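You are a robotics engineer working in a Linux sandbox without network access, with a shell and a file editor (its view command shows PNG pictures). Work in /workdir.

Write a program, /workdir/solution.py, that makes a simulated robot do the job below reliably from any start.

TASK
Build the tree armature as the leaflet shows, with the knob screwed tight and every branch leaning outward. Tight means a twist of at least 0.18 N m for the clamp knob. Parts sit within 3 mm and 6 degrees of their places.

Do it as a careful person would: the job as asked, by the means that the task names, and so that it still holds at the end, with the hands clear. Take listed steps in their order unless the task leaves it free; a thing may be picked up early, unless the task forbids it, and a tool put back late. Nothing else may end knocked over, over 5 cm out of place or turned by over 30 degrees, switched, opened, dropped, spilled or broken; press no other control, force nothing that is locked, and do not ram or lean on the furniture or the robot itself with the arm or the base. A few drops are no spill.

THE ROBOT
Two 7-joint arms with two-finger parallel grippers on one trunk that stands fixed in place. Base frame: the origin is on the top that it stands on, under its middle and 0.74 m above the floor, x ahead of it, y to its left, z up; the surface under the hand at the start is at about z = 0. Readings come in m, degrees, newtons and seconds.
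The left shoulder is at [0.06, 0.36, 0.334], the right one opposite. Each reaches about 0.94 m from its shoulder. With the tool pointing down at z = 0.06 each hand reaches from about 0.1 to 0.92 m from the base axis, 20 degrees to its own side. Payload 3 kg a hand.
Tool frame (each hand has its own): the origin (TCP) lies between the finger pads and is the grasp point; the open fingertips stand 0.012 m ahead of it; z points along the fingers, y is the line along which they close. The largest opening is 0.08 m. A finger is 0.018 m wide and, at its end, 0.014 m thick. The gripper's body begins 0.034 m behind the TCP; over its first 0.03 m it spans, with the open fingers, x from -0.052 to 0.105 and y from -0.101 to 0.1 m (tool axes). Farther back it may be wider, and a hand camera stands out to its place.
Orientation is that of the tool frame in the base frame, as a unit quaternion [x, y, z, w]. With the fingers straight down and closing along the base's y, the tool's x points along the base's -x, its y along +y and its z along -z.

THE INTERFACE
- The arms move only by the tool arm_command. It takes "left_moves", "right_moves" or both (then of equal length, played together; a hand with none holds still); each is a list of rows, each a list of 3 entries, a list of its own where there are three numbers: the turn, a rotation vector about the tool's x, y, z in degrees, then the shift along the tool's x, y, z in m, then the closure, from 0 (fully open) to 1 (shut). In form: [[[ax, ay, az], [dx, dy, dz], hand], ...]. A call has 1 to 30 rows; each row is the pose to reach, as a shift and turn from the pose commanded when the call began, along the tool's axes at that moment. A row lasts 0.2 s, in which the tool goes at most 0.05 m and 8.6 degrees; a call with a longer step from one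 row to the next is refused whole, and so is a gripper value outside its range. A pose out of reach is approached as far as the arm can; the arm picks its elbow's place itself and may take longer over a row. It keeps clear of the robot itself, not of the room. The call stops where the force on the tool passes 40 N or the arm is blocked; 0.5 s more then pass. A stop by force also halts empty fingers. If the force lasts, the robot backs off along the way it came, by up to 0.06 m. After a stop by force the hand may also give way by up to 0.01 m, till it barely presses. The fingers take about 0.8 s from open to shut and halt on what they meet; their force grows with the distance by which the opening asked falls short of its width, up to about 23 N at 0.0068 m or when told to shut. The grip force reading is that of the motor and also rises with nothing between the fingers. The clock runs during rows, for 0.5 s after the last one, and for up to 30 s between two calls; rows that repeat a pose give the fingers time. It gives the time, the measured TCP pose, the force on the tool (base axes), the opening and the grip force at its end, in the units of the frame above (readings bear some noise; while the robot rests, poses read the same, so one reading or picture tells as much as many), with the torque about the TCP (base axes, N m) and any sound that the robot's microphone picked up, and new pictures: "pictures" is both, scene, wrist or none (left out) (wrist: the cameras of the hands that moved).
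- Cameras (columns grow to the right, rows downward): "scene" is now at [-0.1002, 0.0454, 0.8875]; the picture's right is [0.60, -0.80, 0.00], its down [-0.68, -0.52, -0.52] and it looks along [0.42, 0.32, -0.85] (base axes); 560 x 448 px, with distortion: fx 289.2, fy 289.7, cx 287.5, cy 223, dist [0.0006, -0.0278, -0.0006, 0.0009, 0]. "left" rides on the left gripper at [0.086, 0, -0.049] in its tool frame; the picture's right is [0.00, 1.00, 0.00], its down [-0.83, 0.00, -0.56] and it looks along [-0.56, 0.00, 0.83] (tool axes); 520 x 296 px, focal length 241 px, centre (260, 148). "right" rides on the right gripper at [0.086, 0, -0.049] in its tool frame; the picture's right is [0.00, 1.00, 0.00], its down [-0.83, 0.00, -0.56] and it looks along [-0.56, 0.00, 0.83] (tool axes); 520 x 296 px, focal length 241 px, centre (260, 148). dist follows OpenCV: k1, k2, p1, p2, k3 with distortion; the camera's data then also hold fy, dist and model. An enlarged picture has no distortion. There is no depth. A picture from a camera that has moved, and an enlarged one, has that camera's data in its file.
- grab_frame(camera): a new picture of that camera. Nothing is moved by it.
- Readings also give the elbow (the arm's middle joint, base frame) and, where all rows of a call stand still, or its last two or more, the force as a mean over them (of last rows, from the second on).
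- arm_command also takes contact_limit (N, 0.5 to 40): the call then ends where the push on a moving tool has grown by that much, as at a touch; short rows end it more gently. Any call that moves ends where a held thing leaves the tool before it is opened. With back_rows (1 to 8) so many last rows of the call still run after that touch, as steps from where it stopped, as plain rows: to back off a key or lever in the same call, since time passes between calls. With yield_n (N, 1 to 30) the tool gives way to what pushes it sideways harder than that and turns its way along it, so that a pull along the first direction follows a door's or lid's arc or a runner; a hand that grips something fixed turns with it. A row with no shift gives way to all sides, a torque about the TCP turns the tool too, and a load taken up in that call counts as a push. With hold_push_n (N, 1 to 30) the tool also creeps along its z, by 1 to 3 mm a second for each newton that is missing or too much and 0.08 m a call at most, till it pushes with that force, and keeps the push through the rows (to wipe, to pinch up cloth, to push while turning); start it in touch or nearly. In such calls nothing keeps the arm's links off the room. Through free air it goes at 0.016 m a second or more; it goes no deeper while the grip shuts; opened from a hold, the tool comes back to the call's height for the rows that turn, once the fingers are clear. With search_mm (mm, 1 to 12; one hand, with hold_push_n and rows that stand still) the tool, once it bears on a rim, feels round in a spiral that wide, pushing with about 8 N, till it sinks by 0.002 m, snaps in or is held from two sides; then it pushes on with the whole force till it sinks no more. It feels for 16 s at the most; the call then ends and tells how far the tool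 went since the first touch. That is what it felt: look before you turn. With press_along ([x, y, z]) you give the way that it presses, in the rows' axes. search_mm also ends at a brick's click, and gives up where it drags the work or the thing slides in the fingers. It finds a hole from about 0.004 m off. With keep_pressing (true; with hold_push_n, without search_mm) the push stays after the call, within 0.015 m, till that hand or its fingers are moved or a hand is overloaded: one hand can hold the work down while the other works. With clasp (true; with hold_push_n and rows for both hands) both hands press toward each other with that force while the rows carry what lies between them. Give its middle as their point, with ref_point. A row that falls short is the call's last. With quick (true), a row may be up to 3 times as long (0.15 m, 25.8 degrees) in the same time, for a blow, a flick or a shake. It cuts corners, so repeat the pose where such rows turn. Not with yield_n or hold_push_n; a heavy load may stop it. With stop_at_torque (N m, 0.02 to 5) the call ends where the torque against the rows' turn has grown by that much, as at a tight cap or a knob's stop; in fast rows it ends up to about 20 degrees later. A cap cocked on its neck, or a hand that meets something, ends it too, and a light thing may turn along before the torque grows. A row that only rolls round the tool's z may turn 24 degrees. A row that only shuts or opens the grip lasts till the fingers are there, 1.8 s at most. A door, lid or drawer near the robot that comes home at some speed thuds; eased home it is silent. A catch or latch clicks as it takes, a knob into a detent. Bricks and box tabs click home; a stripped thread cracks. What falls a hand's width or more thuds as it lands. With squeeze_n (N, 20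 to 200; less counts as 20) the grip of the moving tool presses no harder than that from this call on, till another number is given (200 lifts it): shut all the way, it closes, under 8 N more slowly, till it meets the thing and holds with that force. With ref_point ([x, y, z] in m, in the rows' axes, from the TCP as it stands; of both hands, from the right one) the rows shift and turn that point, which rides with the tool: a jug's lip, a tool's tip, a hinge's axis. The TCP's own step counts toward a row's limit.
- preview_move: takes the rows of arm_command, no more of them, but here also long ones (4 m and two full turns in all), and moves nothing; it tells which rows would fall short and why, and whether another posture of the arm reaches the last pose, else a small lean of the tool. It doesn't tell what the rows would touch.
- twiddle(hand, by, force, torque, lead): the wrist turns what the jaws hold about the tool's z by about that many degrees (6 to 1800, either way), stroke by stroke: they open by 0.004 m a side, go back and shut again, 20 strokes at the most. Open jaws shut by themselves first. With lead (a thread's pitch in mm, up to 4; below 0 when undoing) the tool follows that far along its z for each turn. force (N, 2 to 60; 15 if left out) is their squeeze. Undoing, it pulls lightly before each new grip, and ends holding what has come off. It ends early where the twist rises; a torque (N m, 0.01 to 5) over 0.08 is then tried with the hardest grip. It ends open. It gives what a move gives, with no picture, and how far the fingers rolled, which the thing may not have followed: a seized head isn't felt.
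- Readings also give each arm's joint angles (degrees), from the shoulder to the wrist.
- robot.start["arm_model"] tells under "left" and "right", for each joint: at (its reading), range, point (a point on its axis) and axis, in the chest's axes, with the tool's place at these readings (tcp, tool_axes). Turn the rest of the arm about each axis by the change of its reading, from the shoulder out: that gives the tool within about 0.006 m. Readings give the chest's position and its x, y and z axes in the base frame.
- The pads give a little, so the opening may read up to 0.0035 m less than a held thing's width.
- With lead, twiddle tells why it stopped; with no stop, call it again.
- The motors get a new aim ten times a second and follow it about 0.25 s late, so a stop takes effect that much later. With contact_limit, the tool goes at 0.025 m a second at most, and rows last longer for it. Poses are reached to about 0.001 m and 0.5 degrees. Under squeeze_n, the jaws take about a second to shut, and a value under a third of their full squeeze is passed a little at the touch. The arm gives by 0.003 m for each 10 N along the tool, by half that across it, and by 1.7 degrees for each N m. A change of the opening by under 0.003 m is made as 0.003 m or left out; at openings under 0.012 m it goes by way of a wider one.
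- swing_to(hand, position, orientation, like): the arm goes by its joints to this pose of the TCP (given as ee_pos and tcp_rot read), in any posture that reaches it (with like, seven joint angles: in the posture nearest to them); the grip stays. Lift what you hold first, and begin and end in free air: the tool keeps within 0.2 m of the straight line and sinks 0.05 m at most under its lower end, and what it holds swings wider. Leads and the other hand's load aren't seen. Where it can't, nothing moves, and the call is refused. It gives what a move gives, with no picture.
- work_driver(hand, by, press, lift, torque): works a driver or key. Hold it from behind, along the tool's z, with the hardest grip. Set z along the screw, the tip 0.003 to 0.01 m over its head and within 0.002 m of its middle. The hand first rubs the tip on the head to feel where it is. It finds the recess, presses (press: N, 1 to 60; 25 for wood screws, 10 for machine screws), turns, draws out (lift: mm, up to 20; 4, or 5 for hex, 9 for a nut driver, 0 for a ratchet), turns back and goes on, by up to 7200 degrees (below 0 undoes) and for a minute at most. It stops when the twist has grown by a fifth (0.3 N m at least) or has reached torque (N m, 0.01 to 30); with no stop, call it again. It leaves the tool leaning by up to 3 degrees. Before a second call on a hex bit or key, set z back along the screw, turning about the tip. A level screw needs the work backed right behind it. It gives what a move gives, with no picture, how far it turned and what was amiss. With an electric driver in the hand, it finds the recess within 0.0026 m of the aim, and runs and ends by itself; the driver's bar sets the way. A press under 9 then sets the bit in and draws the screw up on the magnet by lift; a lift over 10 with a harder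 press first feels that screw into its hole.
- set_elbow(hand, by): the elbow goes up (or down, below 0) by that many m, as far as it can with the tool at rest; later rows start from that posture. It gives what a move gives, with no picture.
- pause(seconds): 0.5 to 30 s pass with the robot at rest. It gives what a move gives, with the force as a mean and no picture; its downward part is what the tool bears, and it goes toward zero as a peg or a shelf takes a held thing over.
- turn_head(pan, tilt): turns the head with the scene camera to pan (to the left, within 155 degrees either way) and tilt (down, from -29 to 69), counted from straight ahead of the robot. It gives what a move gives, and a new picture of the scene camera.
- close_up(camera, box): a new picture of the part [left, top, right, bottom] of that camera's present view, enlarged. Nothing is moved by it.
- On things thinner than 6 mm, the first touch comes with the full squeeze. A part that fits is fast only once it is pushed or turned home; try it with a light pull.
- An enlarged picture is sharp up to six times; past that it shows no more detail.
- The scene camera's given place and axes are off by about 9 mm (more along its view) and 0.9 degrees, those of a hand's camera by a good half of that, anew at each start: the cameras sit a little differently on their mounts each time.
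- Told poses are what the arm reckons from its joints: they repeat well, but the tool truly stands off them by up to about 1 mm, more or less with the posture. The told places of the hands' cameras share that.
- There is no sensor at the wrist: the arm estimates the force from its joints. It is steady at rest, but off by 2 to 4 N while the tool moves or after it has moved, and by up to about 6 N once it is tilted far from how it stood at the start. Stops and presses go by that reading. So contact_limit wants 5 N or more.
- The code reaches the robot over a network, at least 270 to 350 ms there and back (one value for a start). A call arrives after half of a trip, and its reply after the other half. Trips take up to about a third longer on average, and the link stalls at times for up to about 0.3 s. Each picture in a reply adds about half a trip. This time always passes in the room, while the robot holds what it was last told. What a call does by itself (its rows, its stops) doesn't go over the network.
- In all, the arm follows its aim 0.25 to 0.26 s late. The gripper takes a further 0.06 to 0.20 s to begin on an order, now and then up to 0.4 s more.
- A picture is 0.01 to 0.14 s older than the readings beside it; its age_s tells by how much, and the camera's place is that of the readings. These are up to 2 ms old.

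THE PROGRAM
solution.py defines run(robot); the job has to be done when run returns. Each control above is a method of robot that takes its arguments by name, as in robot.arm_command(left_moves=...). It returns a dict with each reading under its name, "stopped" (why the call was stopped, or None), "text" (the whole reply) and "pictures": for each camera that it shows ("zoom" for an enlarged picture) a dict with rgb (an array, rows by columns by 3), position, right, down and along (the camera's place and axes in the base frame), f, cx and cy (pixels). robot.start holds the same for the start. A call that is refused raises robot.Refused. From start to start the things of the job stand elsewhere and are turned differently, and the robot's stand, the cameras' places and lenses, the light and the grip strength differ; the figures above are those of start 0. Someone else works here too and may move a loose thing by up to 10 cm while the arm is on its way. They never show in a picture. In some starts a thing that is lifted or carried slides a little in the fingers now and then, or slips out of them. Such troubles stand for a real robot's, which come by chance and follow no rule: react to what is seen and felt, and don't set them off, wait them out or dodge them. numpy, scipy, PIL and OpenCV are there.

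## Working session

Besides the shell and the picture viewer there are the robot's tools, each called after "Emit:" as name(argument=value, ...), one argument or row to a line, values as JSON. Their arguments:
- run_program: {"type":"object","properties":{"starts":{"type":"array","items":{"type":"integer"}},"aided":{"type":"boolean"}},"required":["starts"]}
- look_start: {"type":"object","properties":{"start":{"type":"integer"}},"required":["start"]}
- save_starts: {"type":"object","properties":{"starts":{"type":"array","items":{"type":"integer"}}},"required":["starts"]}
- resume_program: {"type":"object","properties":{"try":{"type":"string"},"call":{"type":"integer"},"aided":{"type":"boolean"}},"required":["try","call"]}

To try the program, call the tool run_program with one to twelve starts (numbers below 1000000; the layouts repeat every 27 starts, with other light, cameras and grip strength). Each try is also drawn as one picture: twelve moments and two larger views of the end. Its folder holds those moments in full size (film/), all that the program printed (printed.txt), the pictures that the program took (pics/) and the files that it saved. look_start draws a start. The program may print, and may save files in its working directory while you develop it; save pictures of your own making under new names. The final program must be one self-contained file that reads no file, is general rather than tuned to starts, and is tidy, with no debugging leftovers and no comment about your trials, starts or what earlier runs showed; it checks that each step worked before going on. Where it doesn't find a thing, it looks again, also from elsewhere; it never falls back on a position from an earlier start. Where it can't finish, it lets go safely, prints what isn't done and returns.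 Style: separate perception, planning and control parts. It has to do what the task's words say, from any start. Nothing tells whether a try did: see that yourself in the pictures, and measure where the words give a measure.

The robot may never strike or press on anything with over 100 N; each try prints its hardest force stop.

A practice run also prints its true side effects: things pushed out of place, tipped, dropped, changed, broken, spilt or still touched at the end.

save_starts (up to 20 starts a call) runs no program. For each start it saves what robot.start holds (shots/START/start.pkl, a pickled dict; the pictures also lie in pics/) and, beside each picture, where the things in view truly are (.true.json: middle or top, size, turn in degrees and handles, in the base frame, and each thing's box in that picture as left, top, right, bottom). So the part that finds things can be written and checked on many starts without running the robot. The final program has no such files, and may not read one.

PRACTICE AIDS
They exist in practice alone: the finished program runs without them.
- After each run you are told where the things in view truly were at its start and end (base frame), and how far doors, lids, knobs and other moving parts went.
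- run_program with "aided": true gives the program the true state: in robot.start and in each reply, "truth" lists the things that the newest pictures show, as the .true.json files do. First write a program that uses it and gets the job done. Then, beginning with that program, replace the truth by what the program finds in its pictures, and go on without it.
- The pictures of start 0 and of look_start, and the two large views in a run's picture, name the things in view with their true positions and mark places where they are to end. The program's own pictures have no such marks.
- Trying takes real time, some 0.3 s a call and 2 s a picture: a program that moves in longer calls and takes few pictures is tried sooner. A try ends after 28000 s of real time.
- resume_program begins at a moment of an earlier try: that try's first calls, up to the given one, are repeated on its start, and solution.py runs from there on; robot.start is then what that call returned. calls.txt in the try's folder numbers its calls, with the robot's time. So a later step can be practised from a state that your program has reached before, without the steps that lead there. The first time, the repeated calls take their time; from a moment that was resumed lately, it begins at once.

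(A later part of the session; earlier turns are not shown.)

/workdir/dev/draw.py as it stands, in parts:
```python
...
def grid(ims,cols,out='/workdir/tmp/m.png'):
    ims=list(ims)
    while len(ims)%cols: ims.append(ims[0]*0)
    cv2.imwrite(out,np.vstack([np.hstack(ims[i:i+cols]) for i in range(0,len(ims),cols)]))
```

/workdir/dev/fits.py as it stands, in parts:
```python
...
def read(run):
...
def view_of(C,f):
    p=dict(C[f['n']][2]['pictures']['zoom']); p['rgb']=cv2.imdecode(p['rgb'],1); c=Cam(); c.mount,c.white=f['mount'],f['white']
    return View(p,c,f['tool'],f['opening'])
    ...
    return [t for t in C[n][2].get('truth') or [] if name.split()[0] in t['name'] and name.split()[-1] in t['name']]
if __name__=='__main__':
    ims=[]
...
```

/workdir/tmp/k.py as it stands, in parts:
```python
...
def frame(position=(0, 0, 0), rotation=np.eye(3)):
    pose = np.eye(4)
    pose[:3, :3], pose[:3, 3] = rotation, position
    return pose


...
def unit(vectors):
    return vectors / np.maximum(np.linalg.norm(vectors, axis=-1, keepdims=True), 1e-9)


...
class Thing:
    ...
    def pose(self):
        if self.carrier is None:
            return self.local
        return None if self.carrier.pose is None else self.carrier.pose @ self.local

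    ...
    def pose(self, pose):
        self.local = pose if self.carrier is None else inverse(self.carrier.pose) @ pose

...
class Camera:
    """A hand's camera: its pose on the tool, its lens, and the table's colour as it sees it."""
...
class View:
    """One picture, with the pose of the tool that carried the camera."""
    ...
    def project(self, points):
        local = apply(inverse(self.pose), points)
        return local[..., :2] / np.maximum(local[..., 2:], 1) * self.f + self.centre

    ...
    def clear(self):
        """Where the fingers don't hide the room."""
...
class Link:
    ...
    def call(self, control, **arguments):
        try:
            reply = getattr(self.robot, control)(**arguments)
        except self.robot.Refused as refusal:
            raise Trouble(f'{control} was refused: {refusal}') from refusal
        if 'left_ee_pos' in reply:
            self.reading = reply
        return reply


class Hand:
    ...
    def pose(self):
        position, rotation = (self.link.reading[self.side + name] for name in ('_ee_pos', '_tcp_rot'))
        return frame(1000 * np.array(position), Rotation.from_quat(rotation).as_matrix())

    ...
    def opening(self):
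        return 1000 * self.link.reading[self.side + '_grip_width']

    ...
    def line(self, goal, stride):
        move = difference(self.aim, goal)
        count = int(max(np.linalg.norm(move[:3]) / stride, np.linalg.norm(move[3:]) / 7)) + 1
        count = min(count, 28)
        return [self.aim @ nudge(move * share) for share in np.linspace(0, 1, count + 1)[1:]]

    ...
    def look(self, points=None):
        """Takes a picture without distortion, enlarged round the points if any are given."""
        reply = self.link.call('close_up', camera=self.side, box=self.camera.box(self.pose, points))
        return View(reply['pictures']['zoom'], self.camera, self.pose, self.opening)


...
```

Emit:
run_program(
  starts=[0,1,2,3,4,6,7,8],
  aided=true,
)

```text
start 0: the program ran to its end; ended at 1016 s after 482 calls; force stops 0; side effects: none; picture: runs/017_start0/film.png
truly, at the start (base frame, m): armature board middle [0.313, 0.389, 0.023], turned -90.0 degrees; square post middle [0.364, 0.521, 0.082], turned -95.0 degrees; large cork ring middle [0.201, 0.196, 0.008], turned -107.0 degrees; medium cork ring middle [0.162, 0.081, 0.008], turned -74.0 degrees; small cork ring middle [0.184, 0.271, 0.008], turned -107.0 degrees; four-way hub middle [0.377, 0.213, 0.01], turned -87.0 degrees; two-way hub middle [0.496, 0.115, 0.01], turned -101.0 degrees; long branch middle [0.417, 0.753, 0.055], turned -5.0 degrees; long branch middle [0.413, 0.716, 0.055], turned -5.0 degrees; long branch middle [0.41, 0.678, 0.055], turned -5.0 degrees; long branch middle [0.406, 0.64, 0.055], turned -5.0 degrees; short branch middle [0.386, 0.604, 0.043], turned -5.0 degrees; short branch middle [0.382, 0.566, 0.043], turned -5.0 degrees; branch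 holder middle [0.384, 0.636, 0.011], turned -95.0 degrees; armature leaflet middle [0.582, 0.438, 0.133], turned -94.0 degrees; short log middle [0.38, -0.145, 0.025], turned -100.0 degrees
truly, at the end (base frame, m): armature board middle [0.372, 0.129, 0.023], turned -90.0 degrees; square post middle [0.372, 0.129, 0.102], turned 0.0 degrees; large cork ring middle [0.372, 0.129, 0.057], turned 179.0 degrees; medium cork ring middle [0.372, 0.129, 0.073], turned -91.0 degrees; small cork ring middle [0.372, 0.129, 0.089], turned -91.0 degrees; four-way hub middle [0.372, 0.129, 0.107], turned -2.0 degrees; spacer middle [0.372, 0.129, 0.132], turned -91.0 degrees; two-way hub middle [0.372, 0.129, 0.157], turned 89.0 degrees; long branch middle [0.374, 0.203, 0.15], turned 88.0 degrees; long branch middle [0.37, 0.055, 0.15], turned -92.0 degrees; long branch middle [0.298, 0.132, 0.15], turned 178.0 degrees; long branch middle [0.446, 0.127, 0.15], turned -2.0 degrees; short branch middle [0.371, 0.089, 0.188], turned -91.0 degrees; short branch middle [0.372, 0.169, 0.188], turned 89.0 degrees; clamp knob middle [0.372, 0.129, 0.177], turned 8.0 degrees; branch holder middle [0.382, 0.634, 0.011], turned -95.0 degrees
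twiddle was refused: the controller broke the call off; the robot may have moved
the left hand fell short: None
the right hand fell short: None
the right hand fell short: None
clock 1015 wall 3691 calls 482

start 1: the program ran to its end; ended at 385 s after 215 calls; force stops 20, the hardest at 70 N; side effects: none; picture: runs/017_start1/film.png
truly, at the start (base frame, m): armature board middle [0.281, 0.265, 0.023], turned -100.0 degrees; square post middle [0.448, 0.416, 0.082], turned -73.0 degrees; large cork ring middle [0.179, 0.075, 0.008], turned -107.0 degrees; medium cork ring middle [0.175, -0.077, 0.008], turned -82.0 degrees; small cork ring middle [0.29, 0.092, 0.008], turned -84.0 degrees; four-way hub middle [0.427, 0.092, 0.01], turned -89.0 degrees; two-way hub middle [0.376, -0.057, 0.01], turned -115.0 degrees; long branch middle [0.409, 0.651, 0.055], turned 17.0 degrees; long branch middle [0.42, 0.615, 0.055], turned 17.0 degrees; long branch middle [0.431, 0.578, 0.055], turned 17.0 degrees; long branch middle [0.442, 0.542, 0.055], turned 17.0 degrees; short branch middle [0.437, 0.501, 0.043], turned 17.0 degrees; short branch middle [0.448, 0.464, 0.043], turned 17.0 degrees; armature leaflet middle [0.624, 0.27, 0.133], turned -90.0 degrees; branch holder middle [0.422, 0.53, 0.011], turned -73.0 degrees; short log middle [0.38, -0.245, 0.025], turned -100.0 degrees
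truly, at the end (base frame, m): armature board middle [0.41, 0.254, 0.023], turned -100.0 degrees; square post middle [0.41, 0.254, 0.102], turned -100.0 degrees; large cork ring middle [0.406, 0.256, 0.173], turned -46.0 degrees; medium cork ring middle [0.175, -0.077, 0.008], turned -82.0 degrees; small cork ring middle [0.29, 0.092, 0.008], turned -84.0 degrees; four-way hub middle [0.427, 0.092, 0.01], turned -89.0 degrees; spacer middle [0.241, 0.426, 0.015], turned -57.0 degrees; two-way hub middle [0.376, -0.057, 0.01], turned -115.0 degrees; long branch middle [0.409, 0.651, 0.055], turned 17.0 degrees; long branch middle [0.42, 0.615, 0.055], turned 17.0 degrees; long branch middle [0.431, 0.578, 0.055], turned 17.0 degrees; long branch middle [0.442, 0.542, 0.055], turned 17.0 degrees; short branch middle [0.437, 0.501, 0.043], turned 17.0 degrees; short branch middle [0.448, 0.464, 0.043], turned 17.0 degrees; clamp knob middle [0.173, 0.424, 0.01], turned 169.0 degrees; tall log middle [0.41, -0.405, 0.06], turned 180.0 degrees
n the tool passed its limit at 46 N (the readings are from after the stop); the commanded pose is now the measured one
the left hand fell short: stopped in row 8 (left hand): the force on the tool passed its limit at 48 N (the readings are from after the stop); the commanded pose is now the measured one
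the left hand fell short: stopped in row 3 (left hand): the force on the tool passed its limit at 43 N (the readings are from after the stop); the commanded pose is now the measured one
the large ring is not seen clearly
the left hand fell short: stopped in row 3 (left hand): the force on the tool passed its limit at 50 N (the readings are from after the stop); the commanded pose is now the measured one
the left hand fell short: stopped in row 3 (left hand): the force on the tool passed its limit at 70 N (the readings are from after the stop); the commanded pose is now the measured one
the left hand fell short: stopped in row 7 (left hand): the force on the tool passed its limit at 40 N (the readings are from after the stop); the commanded pose is now the measured one
the left hand fell short: stopped in row 3 (left hand): the force on the tool passed its limit at 43 N (the readings are from after the stop); the commanded pose is now the measured one
the left hand fell short: stopped in row 3 (left hand): the force on the tool passed its limit at 50 N (the readings are from after the stop); the commanded pose is now the measured one
the left hand fell short: stopped in row 3 (left hand): the force on the tool passed its limit at 61 N (the readings are from after the stop); the commanded pose is now the measured one
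the left hand fell short: stopped in row 7 (left hand): the force on the tool passed its limit at 40 N (the readings are from after the stop); the commanded pose is now the measured one
the left hand fell short: stopped in row 3 (left hand): the force on the tool passed its limit at 49 N (the readings are from after the stop); the commanded pose is now the measured one
the left hand fell short: stopped in row 3 (left hand): the force on the tool passed its limit at 54 N (the readings are from after the stop); the commanded pose is now the measured one
the left hand fell short: stopped in row 3 (left hand): the force on the tool passed its limit at 56 N (the readings are from after the stop); the commanded pose is now the measured one
the large ring is not seen clearly
Not finished: the large ring is not seen clearly
clock 385 wall 1018 calls 215

start 2: the program ran to its end; ended at 1004 s after 467 calls; force stops 0; side effects: none; picture: runs/017_start2/film.png
truly, at the start (base frame, m): armature board middle [0.306, 0.286, 0.023], turned -85.0 degrees; square post middle [0.452, 0.382, 0.082], turned -88.0 degrees; large cork ring middle [0.148, 0.093, 0.008], turned -85.0 degrees; medium cork ring middle [0.311, -0.074, 0.008], turned -92.0 degrees; small cork ring middle [0.222, 0.123, 0.008], turned -78.0 degrees; four-way hub middle [0.394, 0.095, 0.01], turned -93.0 degrees; spacer middle [0.277, 0.44, 0.015], turned -92.0 degrees; two-way hub middle [0.508, -0.028, 0.01], turned -90.0 degrees; long branch middle [0.476, 0.619, 0.055], turned 2.0 degrees; long branch middle [0.477, 0.581, 0.055], turned 2.0 degrees; long branch middle [0.478, 0.543, 0.055], turned 2.0 degrees; long branch middle [0.479, 0.505, 0.055], turned 2.0 degrees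; short branch middle [0.464, 0.467, 0.043], turned 2.0 degrees; short branch middle [0.465, 0.429, 0.043], turned 2.0 degrees; armature leaflet middle [0.626, 0.274, 0.133], turned -90.0 degrees; branch holder middle [0.458, 0.499, 0.011], turned -88.0 degrees
truly, at the end (base frame, m): armature board middle [0.404, 0.166, 0.023], turned -86.0 degrees; square post middle [0.404, 0.166, 0.102], turned -84.0 degrees; large cork ring middle [0.404, 0.166, 0.057], turned -174.0 degrees; medium cork ring middle [0.404, 0.166, 0.073], turned -172.0 degrees; small cork ring middle [0.404, 0.166, 0.089], turned -172.0 degrees; four-way hub middle [0.404, 0.166, 0.107], turned -83.0 degrees; spacer middle [0.404, 0.166, 0.132], turned -83.0 degrees; two-way hub middle [0.404, 0.166, 0.157], turned -84.0 degrees; long branch middle [0.477, 0.176, 0.15], turned 7.0 degrees; long branch middle [0.331, 0.157, 0.15], turned -173.0 degrees; long branch middle [0.395, 0.239, 0.15], turned 97.0 degrees; long branch middle [0.413, 0.093, 0.15], turned -83.0 degrees; short branch middle [0.4, 0.206, 0.188], turned 96.0 degrees; short branch middle [0.408, 0.126, 0.188], turned -84.0 degrees; clamp knob middle [0.404, 0.166, 0.177], turned 120.0 degrees; armature leaflet middle [0.626, 0.274, 0.133], turned -90.0 degrees
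twiddle was refused: the controller broke the call off; the robot may have moved
the right hand fell short: None
the right hand fell short: None
the right hand fell short: None
clock 1004 wall 3712 calls 467

start 3: the program ran to its end; ended at 992 s after 474 calls; force stops 0; side effects: none; picture: runs/017_start3/film.png
truly, at the start (base frame, m): armature board middle [0.304, 0.268, 0.023], turned -86.0 degrees; square post middle [0.393, 0.457, 0.082], turned -87.0 degrees; large cork ring middle [0.203, 0.069, 0.008], turned -97.0 degrees; medium cork ring middle [0.168, -0.02, 0.008], turned -77.0 degrees; small cork ring middle [0.276, 0.069, 0.008], turned -73.0 degrees; four-way hub middle [0.378, 0.077, 0.01], turned -94.0 degrees; spacer middle [0.327, 0.393, 0.015], turned -96.0 degrees; two-way hub middle [0.503, 0.005, 0.01], turned -81.0 degrees; long branch middle [0.411, 0.694, 0.055], turned 3.0 degrees; long branch middle [0.413, 0.657, 0.055], turned 3.0 degrees; long branch middle [0.415, 0.619, 0.055], turned 3.0 degrees; long branch middle [0.417, 0.581, 0.055], turned 3.0 degrees; short branch middle [0.402, 0.542, 0.043], turned 3.0 degrees; short branch middle [0.404, 0.504, 0.043], turned 3.0 degrees; clamp knob middle [0.292, 0.5, 0.01], turned -146.0 degrees; branch holder middle [0.396, 0.573, 0.011], turned -87.0 degrees
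truly, at the end (base frame, m): armature board middle [0.391, 0.166, 0.023], turned -87.0 degrees; square post middle [0.391, 0.166, 0.102], turned -86.0 degrees; large cork ring middle [0.391, 0.166, 0.057], turned -86.0 degrees; medium cork ring middle [0.391, 0.166, 0.073], turned -86.0 degrees; small cork ring middle [0.391, 0.166, 0.089], turned -178.0 degrees; four-way hub middle [0.391, 0.166, 0.107], turned 2.0 degrees; spacer middle [0.391, 0.166, 0.132], turned -86.0 degrees; two-way hub middle [0.391, 0.166, 0.157], turned -86.0 degrees; long branch middle [0.388, 0.24, 0.15], turned 92.0 degrees; long branch middle [0.394, 0.093, 0.15], turned -88.0 degrees; long branch middle [0.317, 0.163, 0.15], turned -178.0 degrees; long branch middle [0.465, 0.17, 0.15], turned 2.0 degrees; short branch middle [0.388, 0.206, 0.188], turned 94.0 degrees; short branch middle [0.394, 0.126, 0.188], turned -86.0 degrees; clamp knob middle [0.391, 0.166, 0.177], turned 149.0 degrees; armature leaflet middle [0.594, 0.291, 0.133], turned -82.0 degrees
twiddle was refused: the controller broke the call off; the robot may have moved
the right hand fell short: None
the right hand fell short: None
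clock 992 wall 3889 calls 474

start 4: the program ran to its end; ended at 400 s after 318 calls; force stops 0; side effects: none; picture: runs/017_start4/film.png
truly, at the start (base frame, m): armature board middle [0.364, 0.255, 0.023], turned -81.0 degrees; square post middle [0.393, 0.455, 0.082], turned -101.0 degrees; large cork ring middle [0.184, 0.103, 0.008], turned -103.0 degrees; medium cork ring middle [0.213, -0.056, 0.008], turned -112.0 degrees; small cork ring middle [0.143, 0.231, 0.008], turned -119.0 degrees; four-way hub middle [0.402, 0.084, 0.01], turned -95.0 degrees; spacer middle [0.37, 0.389, 0.015], turned -53.0 degrees; two-way hub middle [0.492, -0.047, 0.01], turned -101.0 degrees; long branch middle [0.468, 0.681, 0.055], turned -11.0 degrees; long branch middle [0.461, 0.644, 0.055], turned -11.0 degrees; long branch middle [0.454, 0.607, 0.055], turned -11.0 degrees; long branch middle [0.446, 0.569, 0.055], turned -11.0 degrees; short branch middle [0.423, 0.535, 0.043], turned -11.0 degrees; short branch middle [0.415, 0.498, 0.043], turned -11.0 degrees; clamp knob middle [0.218, 0.384, 0.01], turned -148.0 degrees; armature leaflet middle [0.607, 0.239, 0.133], turned -92.0 degrees
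truly, at the end (base frame, m): armature board middle [0.374, 0.125, 0.023], turned -81.0 degrees; square post middle [0.393, 0.455, 0.082], turned -101.0 degrees; large cork ring middle [0.184, 0.103, 0.008], turned -103.0 degrees; medium cork ring middle [0.213, -0.056, 0.008], turned -112.0 degrees; small cork ring middle [0.143, 0.231, 0.008], turned -119.0 degrees; four-way hub middle [0.28, 0.62, 0.01], turned -99.0 degrees; spacer middle [0.37, 0.389, 0.015], turned -53.0 degrees; two-way hub middle [0.492, -0.047, 0.01], turned -101.0 degrees; long branch middle [0.468, 0.681, 0.055], turned -11.0 degrees; long branch middle [0.461, 0.644, 0.055], turned -11.0 degrees; long branch middle [0.454, 0.607, 0.055], turned -11.0 degrees; long branch middle [0.446, 0.569, 0.055], turned -11.0 degrees; short branch middle [0.423, 0.535, 0.043], turned -11.0 degrees; short branch middle [0.415, 0.498, 0.043], turned -11.0 degrees; clamp knob middle [0.218, 0.384, 0.01], turned -148.0 degrees; tall log middle [0.41, -0.405, 0.06], turned 180.0 degrees
the grip missed the four-way hub
the post is not seen clearly
the post is not seen clearly
the post is not seen clearly
the post is not seen clearly
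Not finished: the post is not seen clearly
clock 400 wall 1062 calls 318

start 6: the program ran to its end; ended at 502 s after 293 calls; force stops 0; side effects: none; picture: runs/017_start6/film.png
truly, at the start (base frame, m): armature board middle [0.355, 0.277, 0.023], turned -102.0 degrees; square post middle [0.375, 0.455, 0.082], turned -109.0 degrees; large cork ring middle [0.178, 0.027, 0.008], turned -100.0 degrees; medium cork ring middle [0.276, -0.022, 0.008], turned -57.0 degrees; small cork ring middle [0.235, 0.096, 0.008], turned -93.0 degrees; four-way hub middle [0.438, 0.096, 0.01], turned -78.0 degrees; spacer middle [0.296, 0.44, 0.015], turned -102.0 degrees; two-way hub middle [0.401, -0.05, 0.01], turned -112.0 degrees; long branch middle [0.479, 0.669, 0.055], turned -19.0 degrees; long branch middle [0.467, 0.633, 0.055], turned -19.0 degrees; long branch middle [0.455, 0.597, 0.055], turned -19.0 degrees; long branch middle [0.443, 0.561, 0.055], turned -19.0 degrees; short branch middle [0.415, 0.53, 0.043], turned -19.0 degrees; short branch middle [0.403, 0.494, 0.043], turned -19.0 degrees; clamp knob middle [0.297, 0.543, 0.01], turned -149.0 degrees; branch holder middle [0.42, 0.562, 0.011], turned -109.0 degrees
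truly, at the end (base frame, m): armature board middle [0.393, 0.158, 0.023], turned -102.0 degrees; square post middle [0.393, 0.158, 0.102], turned -102.0 degrees; large cork ring middle [0.393, 0.158, 0.057], turned -102.0 degrees; medium cork ring middle [0.393, 0.157, 0.073], turned -12.0 degrees; small cork ring middle [0.393, 0.158, 0.089], turned -13.0 degrees; four-way hub middle [0.393, 0.158, 0.107], turned -12.0 degrees; spacer middle [0.305, 0.498, 0.015], turned -109.0 degrees; two-way hub middle [0.401, -0.05, 0.01], turned -112.0 degrees; long branch middle [0.479, 0.669, 0.055], turned -19.0 degrees; long branch middle [0.467, 0.633, 0.055], turned -19.0 degrees; long branch middle [0.455, 0.597, 0.055], turned -19.0 degrees; long branch middle [0.443, 0.561, 0.055], turned -19.0 degrees; short branch middle [0.415, 0.53, 0.043], turned -19.0 degrees; short branch middle [0.402, 0.494, 0.043], turned -19.0 degrees; clamp knob middle [0.297, 0.543, 0.01], turned -149.0 degrees; tall log middle [0.41, -0.405, 0.06], turned 180.0 degrees
the grip missed the spacer
the spacer is out of reach
the spacer is out of reach
the spacer is out of reach
Not finished: the spacer is out of reach
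clock 502 wall 1360 calls 293

start 7: the program ran to its end; ended at 1047 s after 514 calls; force stops 0; side effects: none; picture: runs/017_start7/film.png
truly, at the start (base frame, m): armature board middle [0.293, 0.274, 0.023], turned -84.0 degrees; square post middle [0.457, 0.387, 0.082], turned -88.0 degrees; large cork ring middle [0.182, 0.051, 0.008], turned -114.0 degrees; medium cork ring middle [0.332, 0.026, 0.008], turned -86.0 degrees; small cork ring middle [0.23, 0.133, 0.008], turned -120.0 degrees; four-way hub middle [0.442, 0.096, 0.01], turned -79.0 degrees; spacer middle [0.268, 0.397, 0.015], turned -77.0 degrees; two-way hub middle [0.414, -0.062, 0.01], turned -103.0 degrees; long branch middle [0.48, 0.624, 0.055], turned 2.0 degrees; long branch middle [0.481, 0.586, 0.055], turned 2.0 degrees; long branch middle [0.482, 0.548, 0.055], turned 2.0 degrees; long branch middle [0.484, 0.51, 0.055], turned 2.0 degrees; short branch middle [0.468, 0.472, 0.043], turned 2.0 degrees; short branch middle [0.469, 0.434, 0.043], turned 2.0 degrees; branch holder middle [0.462, 0.504, 0.011], turned -88.0 degrees; armature leaflet middle [0.62, 0.272, 0.133], turned -89.0 degrees
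truly, at the end (base frame, m): armature board middle [0.413, 0.206, 0.023], turned -84.0 degrees; square post middle [0.413, 0.206, 0.102], turned -83.0 degrees; large cork ring middle [0.413, 0.206, 0.057], turned -82.0 degrees; medium cork ring middle [0.413, 0.205, 0.073], turned -83.0 degrees; small cork ring middle [0.413, 0.205, 0.089], turned -84.0 degrees; four-way hub middle [0.413, 0.205, 0.107], turned 6.0 degrees; spacer middle [0.413, 0.206, 0.132], turned -83.0 degrees; two-way hub middle [0.413, 0.206, 0.157], turned -83.0 degrees; long branch middle [0.405, 0.279, 0.15], turned 96.0 degrees; long branch middle [0.421, 0.132, 0.15], turned -84.0 degrees; long branch middle [0.34, 0.197, 0.15], turned -174.0 degrees; long branch middle [0.486, 0.214, 0.15], turned 6.0 degrees; short branch middle [0.408, 0.245, 0.188], turned 97.0 degrees; short branch middle [0.418, 0.166, 0.188], turned -83.0 degrees; clamp knob middle [0.413, 0.206, 0.177], turned 80.0 degrees; armature leaflet middle [0.62, 0.272, 0.133], turned -89.0 degrees
a part has slipped out of the right hand
a part has slipped out of the right hand
a part has slipped out of the left hand
twiddle was refused: the controller broke the call off; the robot may have moved
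the left hand fell short: None
the left hand does not get out of the way
the right hand fell short: None
the right hand fell short: None
the right hand fell short: None
clock 1047 wall 3738 calls 514

start 8: the program ran to its end; ended at 989 s after 476 calls; force stops 0; side effects: ar branch5 is still touched; picture: runs/017_start8/film.png
truly, at the start (base frame, m): armature board middle [0.335, 0.255, 0.023], turned -83.0 degrees; square post middle [0.358, 0.407, 0.082], turned -102.0 degrees; large cork ring middle [0.278, 0.044, 0.008], turned -88.0 degrees; medium cork ring middle [0.188, -0.022, 0.008], turned -63.0 degrees; small cork ring middle [0.147, 0.189, 0.008], turned -88.0 degrees; four-way hub middle [0.404, 0.083, 0.01], turned -81.0 degrees; spacer middle [0.294, 0.41, 0.015], turned -76.0 degrees; two-way hub middle [0.371, -0.079, 0.01], turned -89.0 degrees; long branch middle [0.439, 0.631, 0.055], turned -12.0 degrees; long branch middle [0.431, 0.594, 0.055], turned -12.0 degrees; long branch middle [0.422, 0.557, 0.055], turned -12.0 degrees; long branch middle [0.414, 0.52, 0.055], turned -12.0 degrees; short branch middle [0.39, 0.486, 0.043], turned -12.0 degrees; short branch middle [0.381, 0.449, 0.043], turned -12.0 degrees; armature leaflet middle [0.613, 0.197, 0.133], turned -91.0 degrees; branch holder middle [0.391, 0.519, 0.011], turned -102.0 degrees
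truly, at the end (base frame, m): armature board middle [0.405, 0.245, 0.023], turned -83.0 degrees; square post middle [0.405, 0.245, 0.102], turned -83.0 degrees; large cork ring middle [0.405, 0.246, 0.057], turned 7.0 degrees; medium cork ring middle [0.405, 0.245, 0.073], turned -83.0 degrees; four-way hub middle [0.405, 0.245, 0.107], turned -84.0 degrees; spacer middle [0.405, 0.245, 0.132], turned -84.0 degrees; two-way hub middle [0.405, 0.245, 0.157], turned -84.0 degrees; long branch middle [0.478, 0.254, 0.15], turned 6.0 degrees; long branch middle [0.332, 0.237, 0.15], turned -174.0 degrees; long branch middle [0.397, 0.319, 0.15], turned 96.0 degrees; long branch middle [0.414, 0.172, 0.15], turned -84.0 degrees; short branch middle [0.4, 0.285, 0.188], turned 96.0 degrees; short branch middle [0.382, 0.449, 0.043], turned -13.0 degrees; clamp knob middle [0.405, 0.245, 0.177], turned 153.0 degrees; branch holder middle [0.392, 0.518, 0.011], turned -103.0 degrees; tall log middle [0.41, -0.405, 0.06], turned 180.0 degrees
as blocked (arm near the robot's body); the commanded pose is now the measured one
the left hand fell short: stopped in row 1 (left hand): the arm was blocked (arm near the robot's body); the commanded pose is now the measured one
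the left hand fell short: stopped in row 1 (left hand): the arm was blocked (arm near the robot's body); the commanded pose is now the measured one
there is no way for the short branch to its place
the left hand fell short: stopped in row 1 (left hand): the arm was blocked (arm near the robot's body); the commanded pose is now the measured one
the left hand fell short: stopped in row 1 (left hand): the arm was blocked (arm near the robot's body); the commanded pose is now the measured one
the left hand fell short: stopped in row 1 (left hand): the arm was blocked (arm near the robot's body); the commanded pose is now the measured one
the left hand fell short: stopped in row 1 (left hand): the arm was blocked (arm near the robot's body); the commanded pose is now the measured one
there is no way for the short branch to its place
the left hand fell short: stopped in row 1 (left hand): the arm was blocked (arm near the robot's body); the commanded pose is now the measured one
the left hand fell short: stopped in row 1 (left hand): the arm was blocked (arm near the robot's body); the commanded pose is now the measured one
the left hand fell short: stopped in row 1 (left hand): the arm was blocked (arm near the robot's body); the commanded pose is now the measured one
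the left hand fell short: stopped in row 1 (left hand): the arm was blocked (arm near the robot's body); the commanded pose is now the measured one
there is no way for the short branch to its place
Not finished: there is no way for the short branch to its place
the left hand fell short: stopped in row 1 (left hand): the arm was blocked (arm near the robot's body); the commanded pose is now the measured one
the left hand fell short: stopped in row 1 (left hand): the arm was blocked (arm near the robot's body); the commanded pose is now the measured one
the left hand fell short: stopped in row 1 (left hand): the arm was blocked (arm near the robot's body); the commanded pose is now the measured one
the left hand fell short: stopped in row 1 (left hand): the arm was blocked (arm near the robot's body); the commanded pose is now the measured one
he {part.name} to its place')
<run_path>.Trouble: there is no way for the short branch to its place

clock 989 wall 3668 calls 476
```

```bash
cd /workdir; f(){ grep -v "fit \|glide err\|MOUNTED\|  grip at\|INSERT.*True\|feel err" $1 | cut -c1-${2:-170}; }; echo S7; f runs/017_start7/trace.txt | grep -v REACH; echo S0;  f runs/017_start0/trace.txt | grep -v REACH
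```

```text
S7
43 65s FIND [('leaflet', array([621.9, 273.7])), ('holder', array([461. , 503.4])), ('large ring', array([182.5,  49.8])), ('medium ring', array([332.5,  26.1])), ('small
242 434s STOPPED swing_to stopped (right hand): the held thing left the tool; the commanded pose is now the measured one
242 434s SOUND heard: thud
242 434s TROUBLE check_hold a part has slipped out of the right hand
247 438s FIND [('two-way hub', array([431.5,  43.2]))] missing []
249 442s   swing [ 39.3   0.9   8.1 119.7  -0.2  59.4 -37. ] [54.6, 1.0, -7.4, 119.6, 0.3, 59.5, -37.6]
257 457s STOPPED arm_command stopped in row 5 (right hand): the held thing left the tool; the commanded pose is now the measured one
257 457s TROUBLE check_hold a part has slipped out of the right hand
262 462s FIND [('two-way hub', array([426.7,  39.3]))] missing []
277 489s STOPPED arm_command stopped in row 4 (left hand): the held thing left the tool; the commanded pose is now the measured one
277 489s SOUND heard: thud
277 489s TROUBLE check_hold a part has slipped out of the left hand
286 502s FIND [('two-way hub', array([451.8,  34.5]))] missing []
344 598s REFUSED twiddle the controller broke the call off; the robot may have moved
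344 598s TROUBLE screw twiddle was refused: the controller broke the call off; the robot may have moved
345 663s TROUBLE glide the left hand fell short: None
345 663s NOWAY left 0.002056931282873712 [350.1 640.  340. ]
345 663s TROUBLE reach the left hand does not get out of the way
353 741s   screw False at [411.  207.9 187.7] F [-1.7  0.3  0.3] w 44.6 None
354 775s STOPPED twiddle the twist at the wrist rose to the torque asked for
354 775s   screw True at [411.6 204.5 187.6] F [-2.2  0.   0.3] w 44.6 the twist at the wrist rose to the torque asked for
466 970s   elbow [ -39.5  -31.4   24.8  145.2    5.    54.6 -137.9]
510 1043s TROUBLE glide the right hand fell short: None
510 1043s NOWAY right 5.4018704804458695 [411.6 265.9 320. ]
511 1044s TROUBLE glide the right hand fell short: None
511 1044s NOWAY right 0.0006479398295342147 [351.6 205.9 320. ]
514 1047s TROUBLE glide the right hand fell short: None
514 1047s NOWAY right 0.0015341166025417293 [ 350.1 -330.   340. ]
S0
43 66s FIND [('leaflet', array([584.7, 432.9])), ('holder', array([382.6, 632.5])), ('large ring', array([201., 196.])), ('medium ring', array([161.,  79.])), ('small rin
298 538s REFUSED twiddle the controller broke the call off; the robot may have moved
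298 538s TROUBLE screw twiddle was refused: the controller broke the call off; the robot may have moved
299 605s TROUBLE glide the left hand fell short: None
299 605s NOWAY left 0.00970961057826625 [370.9 129.2 192.4]
307 681s   screw False at [371.6 128.  190.3] F [ 0.8  0.  -0.3] w 45.3 None
308 725s STOPPED twiddle the twist at the wrist rose to the torque asked for
308 725s   screw True at [372.4 128.3 188.4] F [ 0.1  0.7 -1.7] w 46.0 the twist at the wrist rose to the torque asked for
324 754s   elbow [ -7.   -8.1 -39.9 122.4  -8.9  63.1  75.8]
359 808s   elbow [  8.8 -18.2 -50.6 127.4 -18.7  65.2  87.7]
456 979s   elbow [ -21.9  -30.5   -9.8  143.6   -5.    68.7 -165.1]
479 1012s TROUBLE glide the right hand fell short: None
479 1012s NOWAY right 0.03786752814598567 [311.6 129.6 320. ]
482 1015s TROUBLE glide the right hand fell short: None
482 1015s NOWAY right 0.001495928878691332 [ 349.9 -330.   340. ]
```

```bash
cd /workdir; sed -n '/MOUNTED post/,$p' runs/017_start1/trace.txt | cut -c1-170 | head -32; echo; sed -n '/REACH board/,$p' runs/017_start4/trace.txt | cut -c1-170 | head -16
```

```text
87 157s MOUNTED post wall 439
88 162s   glide err [ 0.6 -0.   0.   0.   0.  -0. ]
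93 170s   fit  large ring 0.97/147 [ 0.1  0.4 -0.3 -0.   0.   0.8] at [178.9  75.5  -0.3] 
95 178s   feel err [-0.1  0.   0.1 -0.2 -0.   0.2] at [179.   75.4  18.5] F [1.6 1.6 0.7] w 75.9 
95 178s REACH large ring left tilt 15 yaw 133 cost 0.1 [ 66.7  15.3   1.  160.1  14.9  19.2   6. ]
98 184s TROUBLE grip the grip missed the large ring
102 189s   fit  large ring 0.03/147 [ 3.4  5.  -0.3 -0.   0.  30. ] at [175.1  80.2  -0.3] FAILED
107 200s   glide err [-0.6 -0.5  0.8 -0.   0.  -0.5]
111 205s FIND [('large ring', array([104.3, 128.9]))] missing []
115 215s   glide err [ 0.2 -0.6  0.4  0.  -0.3  0.1]
117 217s   fit  large ring 0.90/124 [ 0.5  0.2 -0.3 -0.   0.  83.8] at [104.1 129.4  -0.3] 
119 225s   feel err [-0.3 -0.  -0.4 -0.  -0.2  0.2] at [104.6 129.3  19.6] F [-0.2  2.6  0. ] w 75.9 
119 225s REACH large ring right tilt 45 yaw 168 cost 2.9 [ 69.6  32.9   4.4 127.4  65.7  47.5  27.7]
120 227s   grip at [103.6 129.2  19.8] F [ 0.7  0.4 -0.1] w 56.7 41.7
125 238s STOPPED arm_command stopped in row 5 (right hand): the held thing left the tool; the commanded pose is now the measured one
125 238s TROUBLE check_hold a part has slipped out of the right hand
130 245s FIND [] missing ['large ring']
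135 252s FIND [] missing ['large ring']
140 262s FIND [] missing ['large ring']
149 276s FIND [] missing ['large ring']
154 283s FIND [] missing ['large ring']
159 291s FIND [('large ring', array([257.6, 906.9]))] missing []
163 301s STOPPED arm_command stopped in row 7 (left hand): the force on the tool passed its limit at 40 N (the readings are from after the stop); the commanded pose is no
163 301s TROUBLE glide the left hand fell short: stopped in row 7 (left hand): the force on the tool passed its limit at 40 N (the readings are from after the stop); the 
163 301s NOWAY left 0.021863099034555186 [257.6 906.9  17. ]
165 303s STOPPED arm_command stopped in row 3 (left hand): the force on the tool passed its limit at 44 N (the readings are from after the stop); the commanded pose is no
165 303s TROUBLE glide the left hand fell short: stopped in row 3 (left hand): the force on the tool passed its limit at 44 N (the readings are from after the stop); the 
165 303s NOWAY left 0.021865905748450376 [257.6 906.9  17. ]
167 306s STOPPED arm_command stopped in row 3 (left hand): the force on the tool passed its limit at 40 N (the readings are from after the stop); the commanded pose is no
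167 306s TROUBLE glide the left hand fell short: stopped in row 3 (left hand): the force on the tool passed its limit at 40 N (the readings are from after the stop); the 
167 306s NOWAY left 0.02798500614886386 [257.6 906.9  18.9]
169 309s STOPPED arm_command stopped in row 3 (left hand): the force on the tool passed its limit at 54 N (the readings are from after the stop); the commanded pose is no

101 184s REACH board right tilt 0 yaw -171 cost 0.0 [62.7 46.8  1.2 92.9 -1.4 40.3 55.2]
102 186s   grip at [363.6 254.9  43.8] F [0.7 0.6 2.3] w 26.0 38.6
103 193s   feel err [ 0.2  0.   0.1  0.1 -0.   0. ] at [373.5 125.2  43.6] F [ 0.4 -0.6  1.6] w 26.0 
106 197s   fit  board 0.97/226 [ 0.3 -0.4 -0.4 -0.   0.   0. ] at [373.9 125.   -0.4] 
116 212s   fit  holder 0.88/115 [ 1.   0.2 -0.5 -0.   0.   0.1] at [425.7 577.   -0.5] 
117 212s   fit  post 0.40/125 [ 0.1 -0.2 -0.1 -0.1  0.8 -0.2] at [395.2 464.7   4.4] FAILED
121 217s   fit  holder 0.86/113 [ 0.5  0.1 -0.9 -0.  -0.  -0. ] at [425.7 576.5  -0.9] 
122 217s   fit  post 0.40/125 [ 0.1  0.  -0.  -0.3  0.5  0. ] at [395.2 464.    4.1] FAILED
124 220s   glide err [-0.2  0.8 -0.3 -0.  -0.1  0.1]
126 222s   fit  holder 0.85/113 [-0.5 -0.  -0.8 -0.  -0.   0. ] at [425.7 577.   -0.8] 
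127 222s   fit  post 0.39/125 [ 0.1  0.   0.  -0.   0.6 -0. ] at [395.4 464.6   4.3] FAILED
131 226s   fit  holder 0.84/113 [ 0.5  0.  -0.9 -0.  -0.  -0. ] at [425.6 576.5  -0.9] 
132 226s   fit  post 0.41/125 [ 0.1  0.   0.  -0.4  0.5 -0. ] at [395.2 464.    4.2] FAILED
134 230s   glide err [-0.2  0.8 -0.3 -0.  -0.1  0.1]
136 231s   fit  holder 0.85/111 [-0.6 -0.  -0.7 -0.  -0.   0. ] at [425.7 577.1  -0.7] 
137 231s   fit  post 0.41/125 [-0.   0.   0.  -0.   0.8 -0.3] at [395.5 464.8   4.3] FAILED
```

View /workdir/runs/017_start1/film.png

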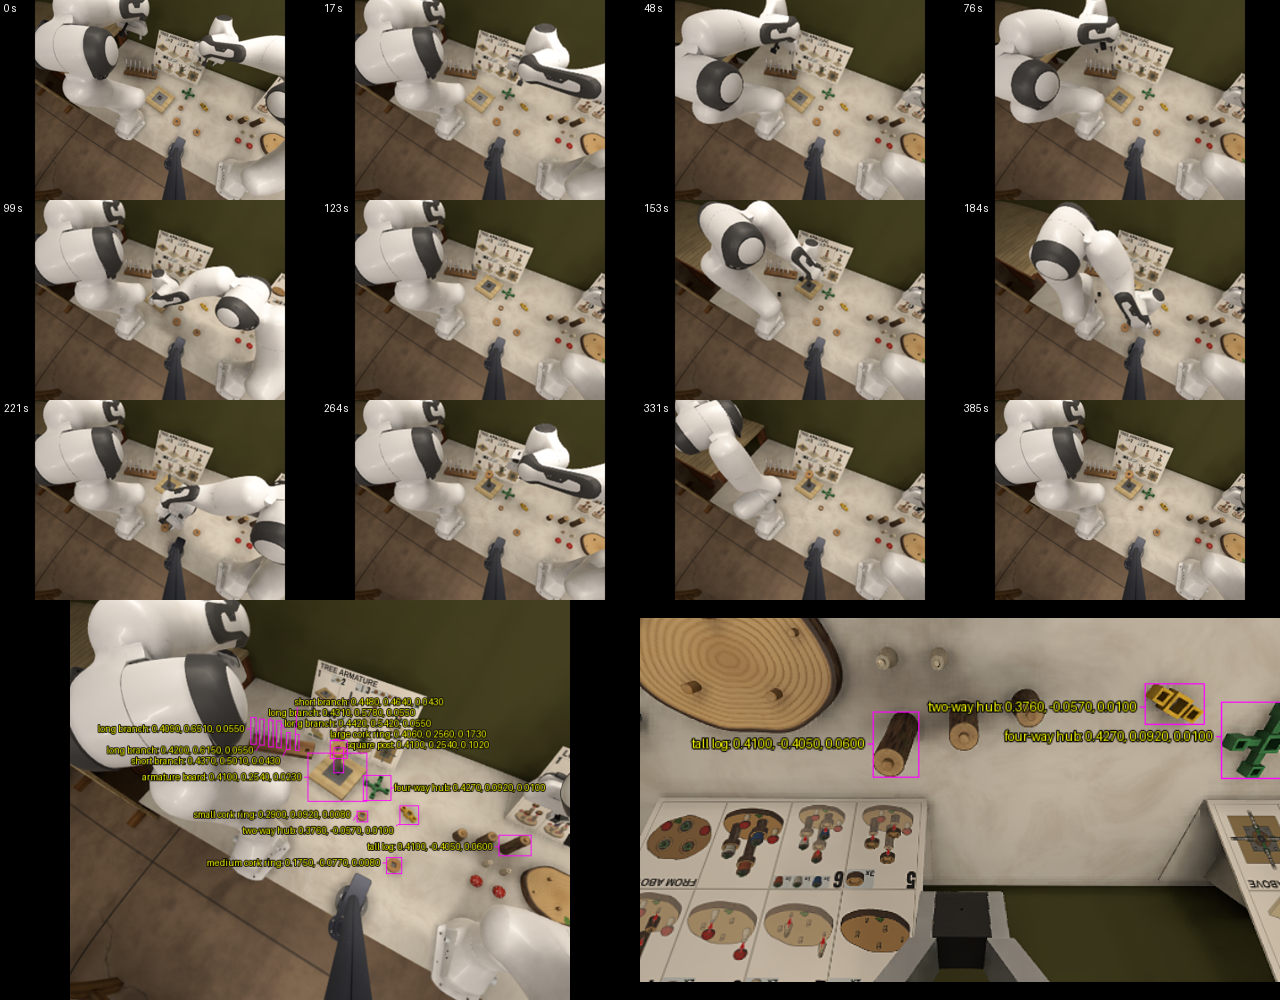

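```bash
cd /workdir; cat > dev/mosaic.py <<'E'
from fits import *
def tool(st,h): return frame(1000*np.array(st[h+'_ee_pos']),Rotation.from_quat(st[h+'_tcp_rot']).as_matrix())
def pic(p): p=dict(p); p['rgb']=cv2.imdecode(p['rgb'],1); return p
def all_views(C,upto=60):
    st=C[0][2]; cams={h:Camera(pic(st['pictures'][h]),tool(st,h)) for h in('left','right')}; V=[]
    for n,(name,kw,r) in enumerate(C[:upto]):
        if isinstance(r,dict) and 'left_ee_pos' in r: st=r
        if name=='close_up' and kw['camera'] in cams:
            h=kw['camera']; p=pic(r['pictures']['zoom']); v=View(p,cams[h],tool(st,h),1000*st[h+'_grip_width']); v.rgb=p['rgb']; v.n=n; V.append(v)
    return V
def mosaic(V,cell=5):
    gx,gy=np.meshgrid(np.arange(900,-200,-cell),np.arange(1200,-700,-cell),indexing='ij'); P=np.dstack([gx,gy,0*gx]); tot=0; W=1e-6
    for v in V:
        px=v.project(P).astype(np.float32); L=cv2.remap((np.dstack([v.rgb,np.ones(v.size[::-1])])*v.clear()[...,None]).astype(np.float32),px,None,cv2.INTER_LINEAR)
        w=unit(v.pose[:3,3]-P)[...,2:]**8; tot=tot+L[...,:3]*w; W=W+L[...,3:]*w
    im=(tot/W).astype(np.uint8)
    for y in range(-600,1200,200): cv2.line(im,((1200-y)//cell,0),((1200-y)//cell,8),(255,0,0)); cv2.putText(im,str(y),((1200-y)//cell-12,20),0,0.3,(255,0,0))
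    for x in range(0,900,200): cv2.line(im,(0,(900-x)//cell),(8,(900-x)//cell),(255,0,0))
    return im
if __name__=='__main__':
    ims=[]
    for r in sys.argv[1:]:
        C,F=read(r); im=mosaic(all_views(C,45)[:7]); cv2.putText(im,r,(4,215),0,0.5,(255,255,0)); ims.append(im)
    draw.grid(ims,3)
E
python dev/mosaic.py 017_start{0,1,2,3,4,6,7,8} 014_start5 014_start10 013_start9 014_start1
```

```text
(no output)
```

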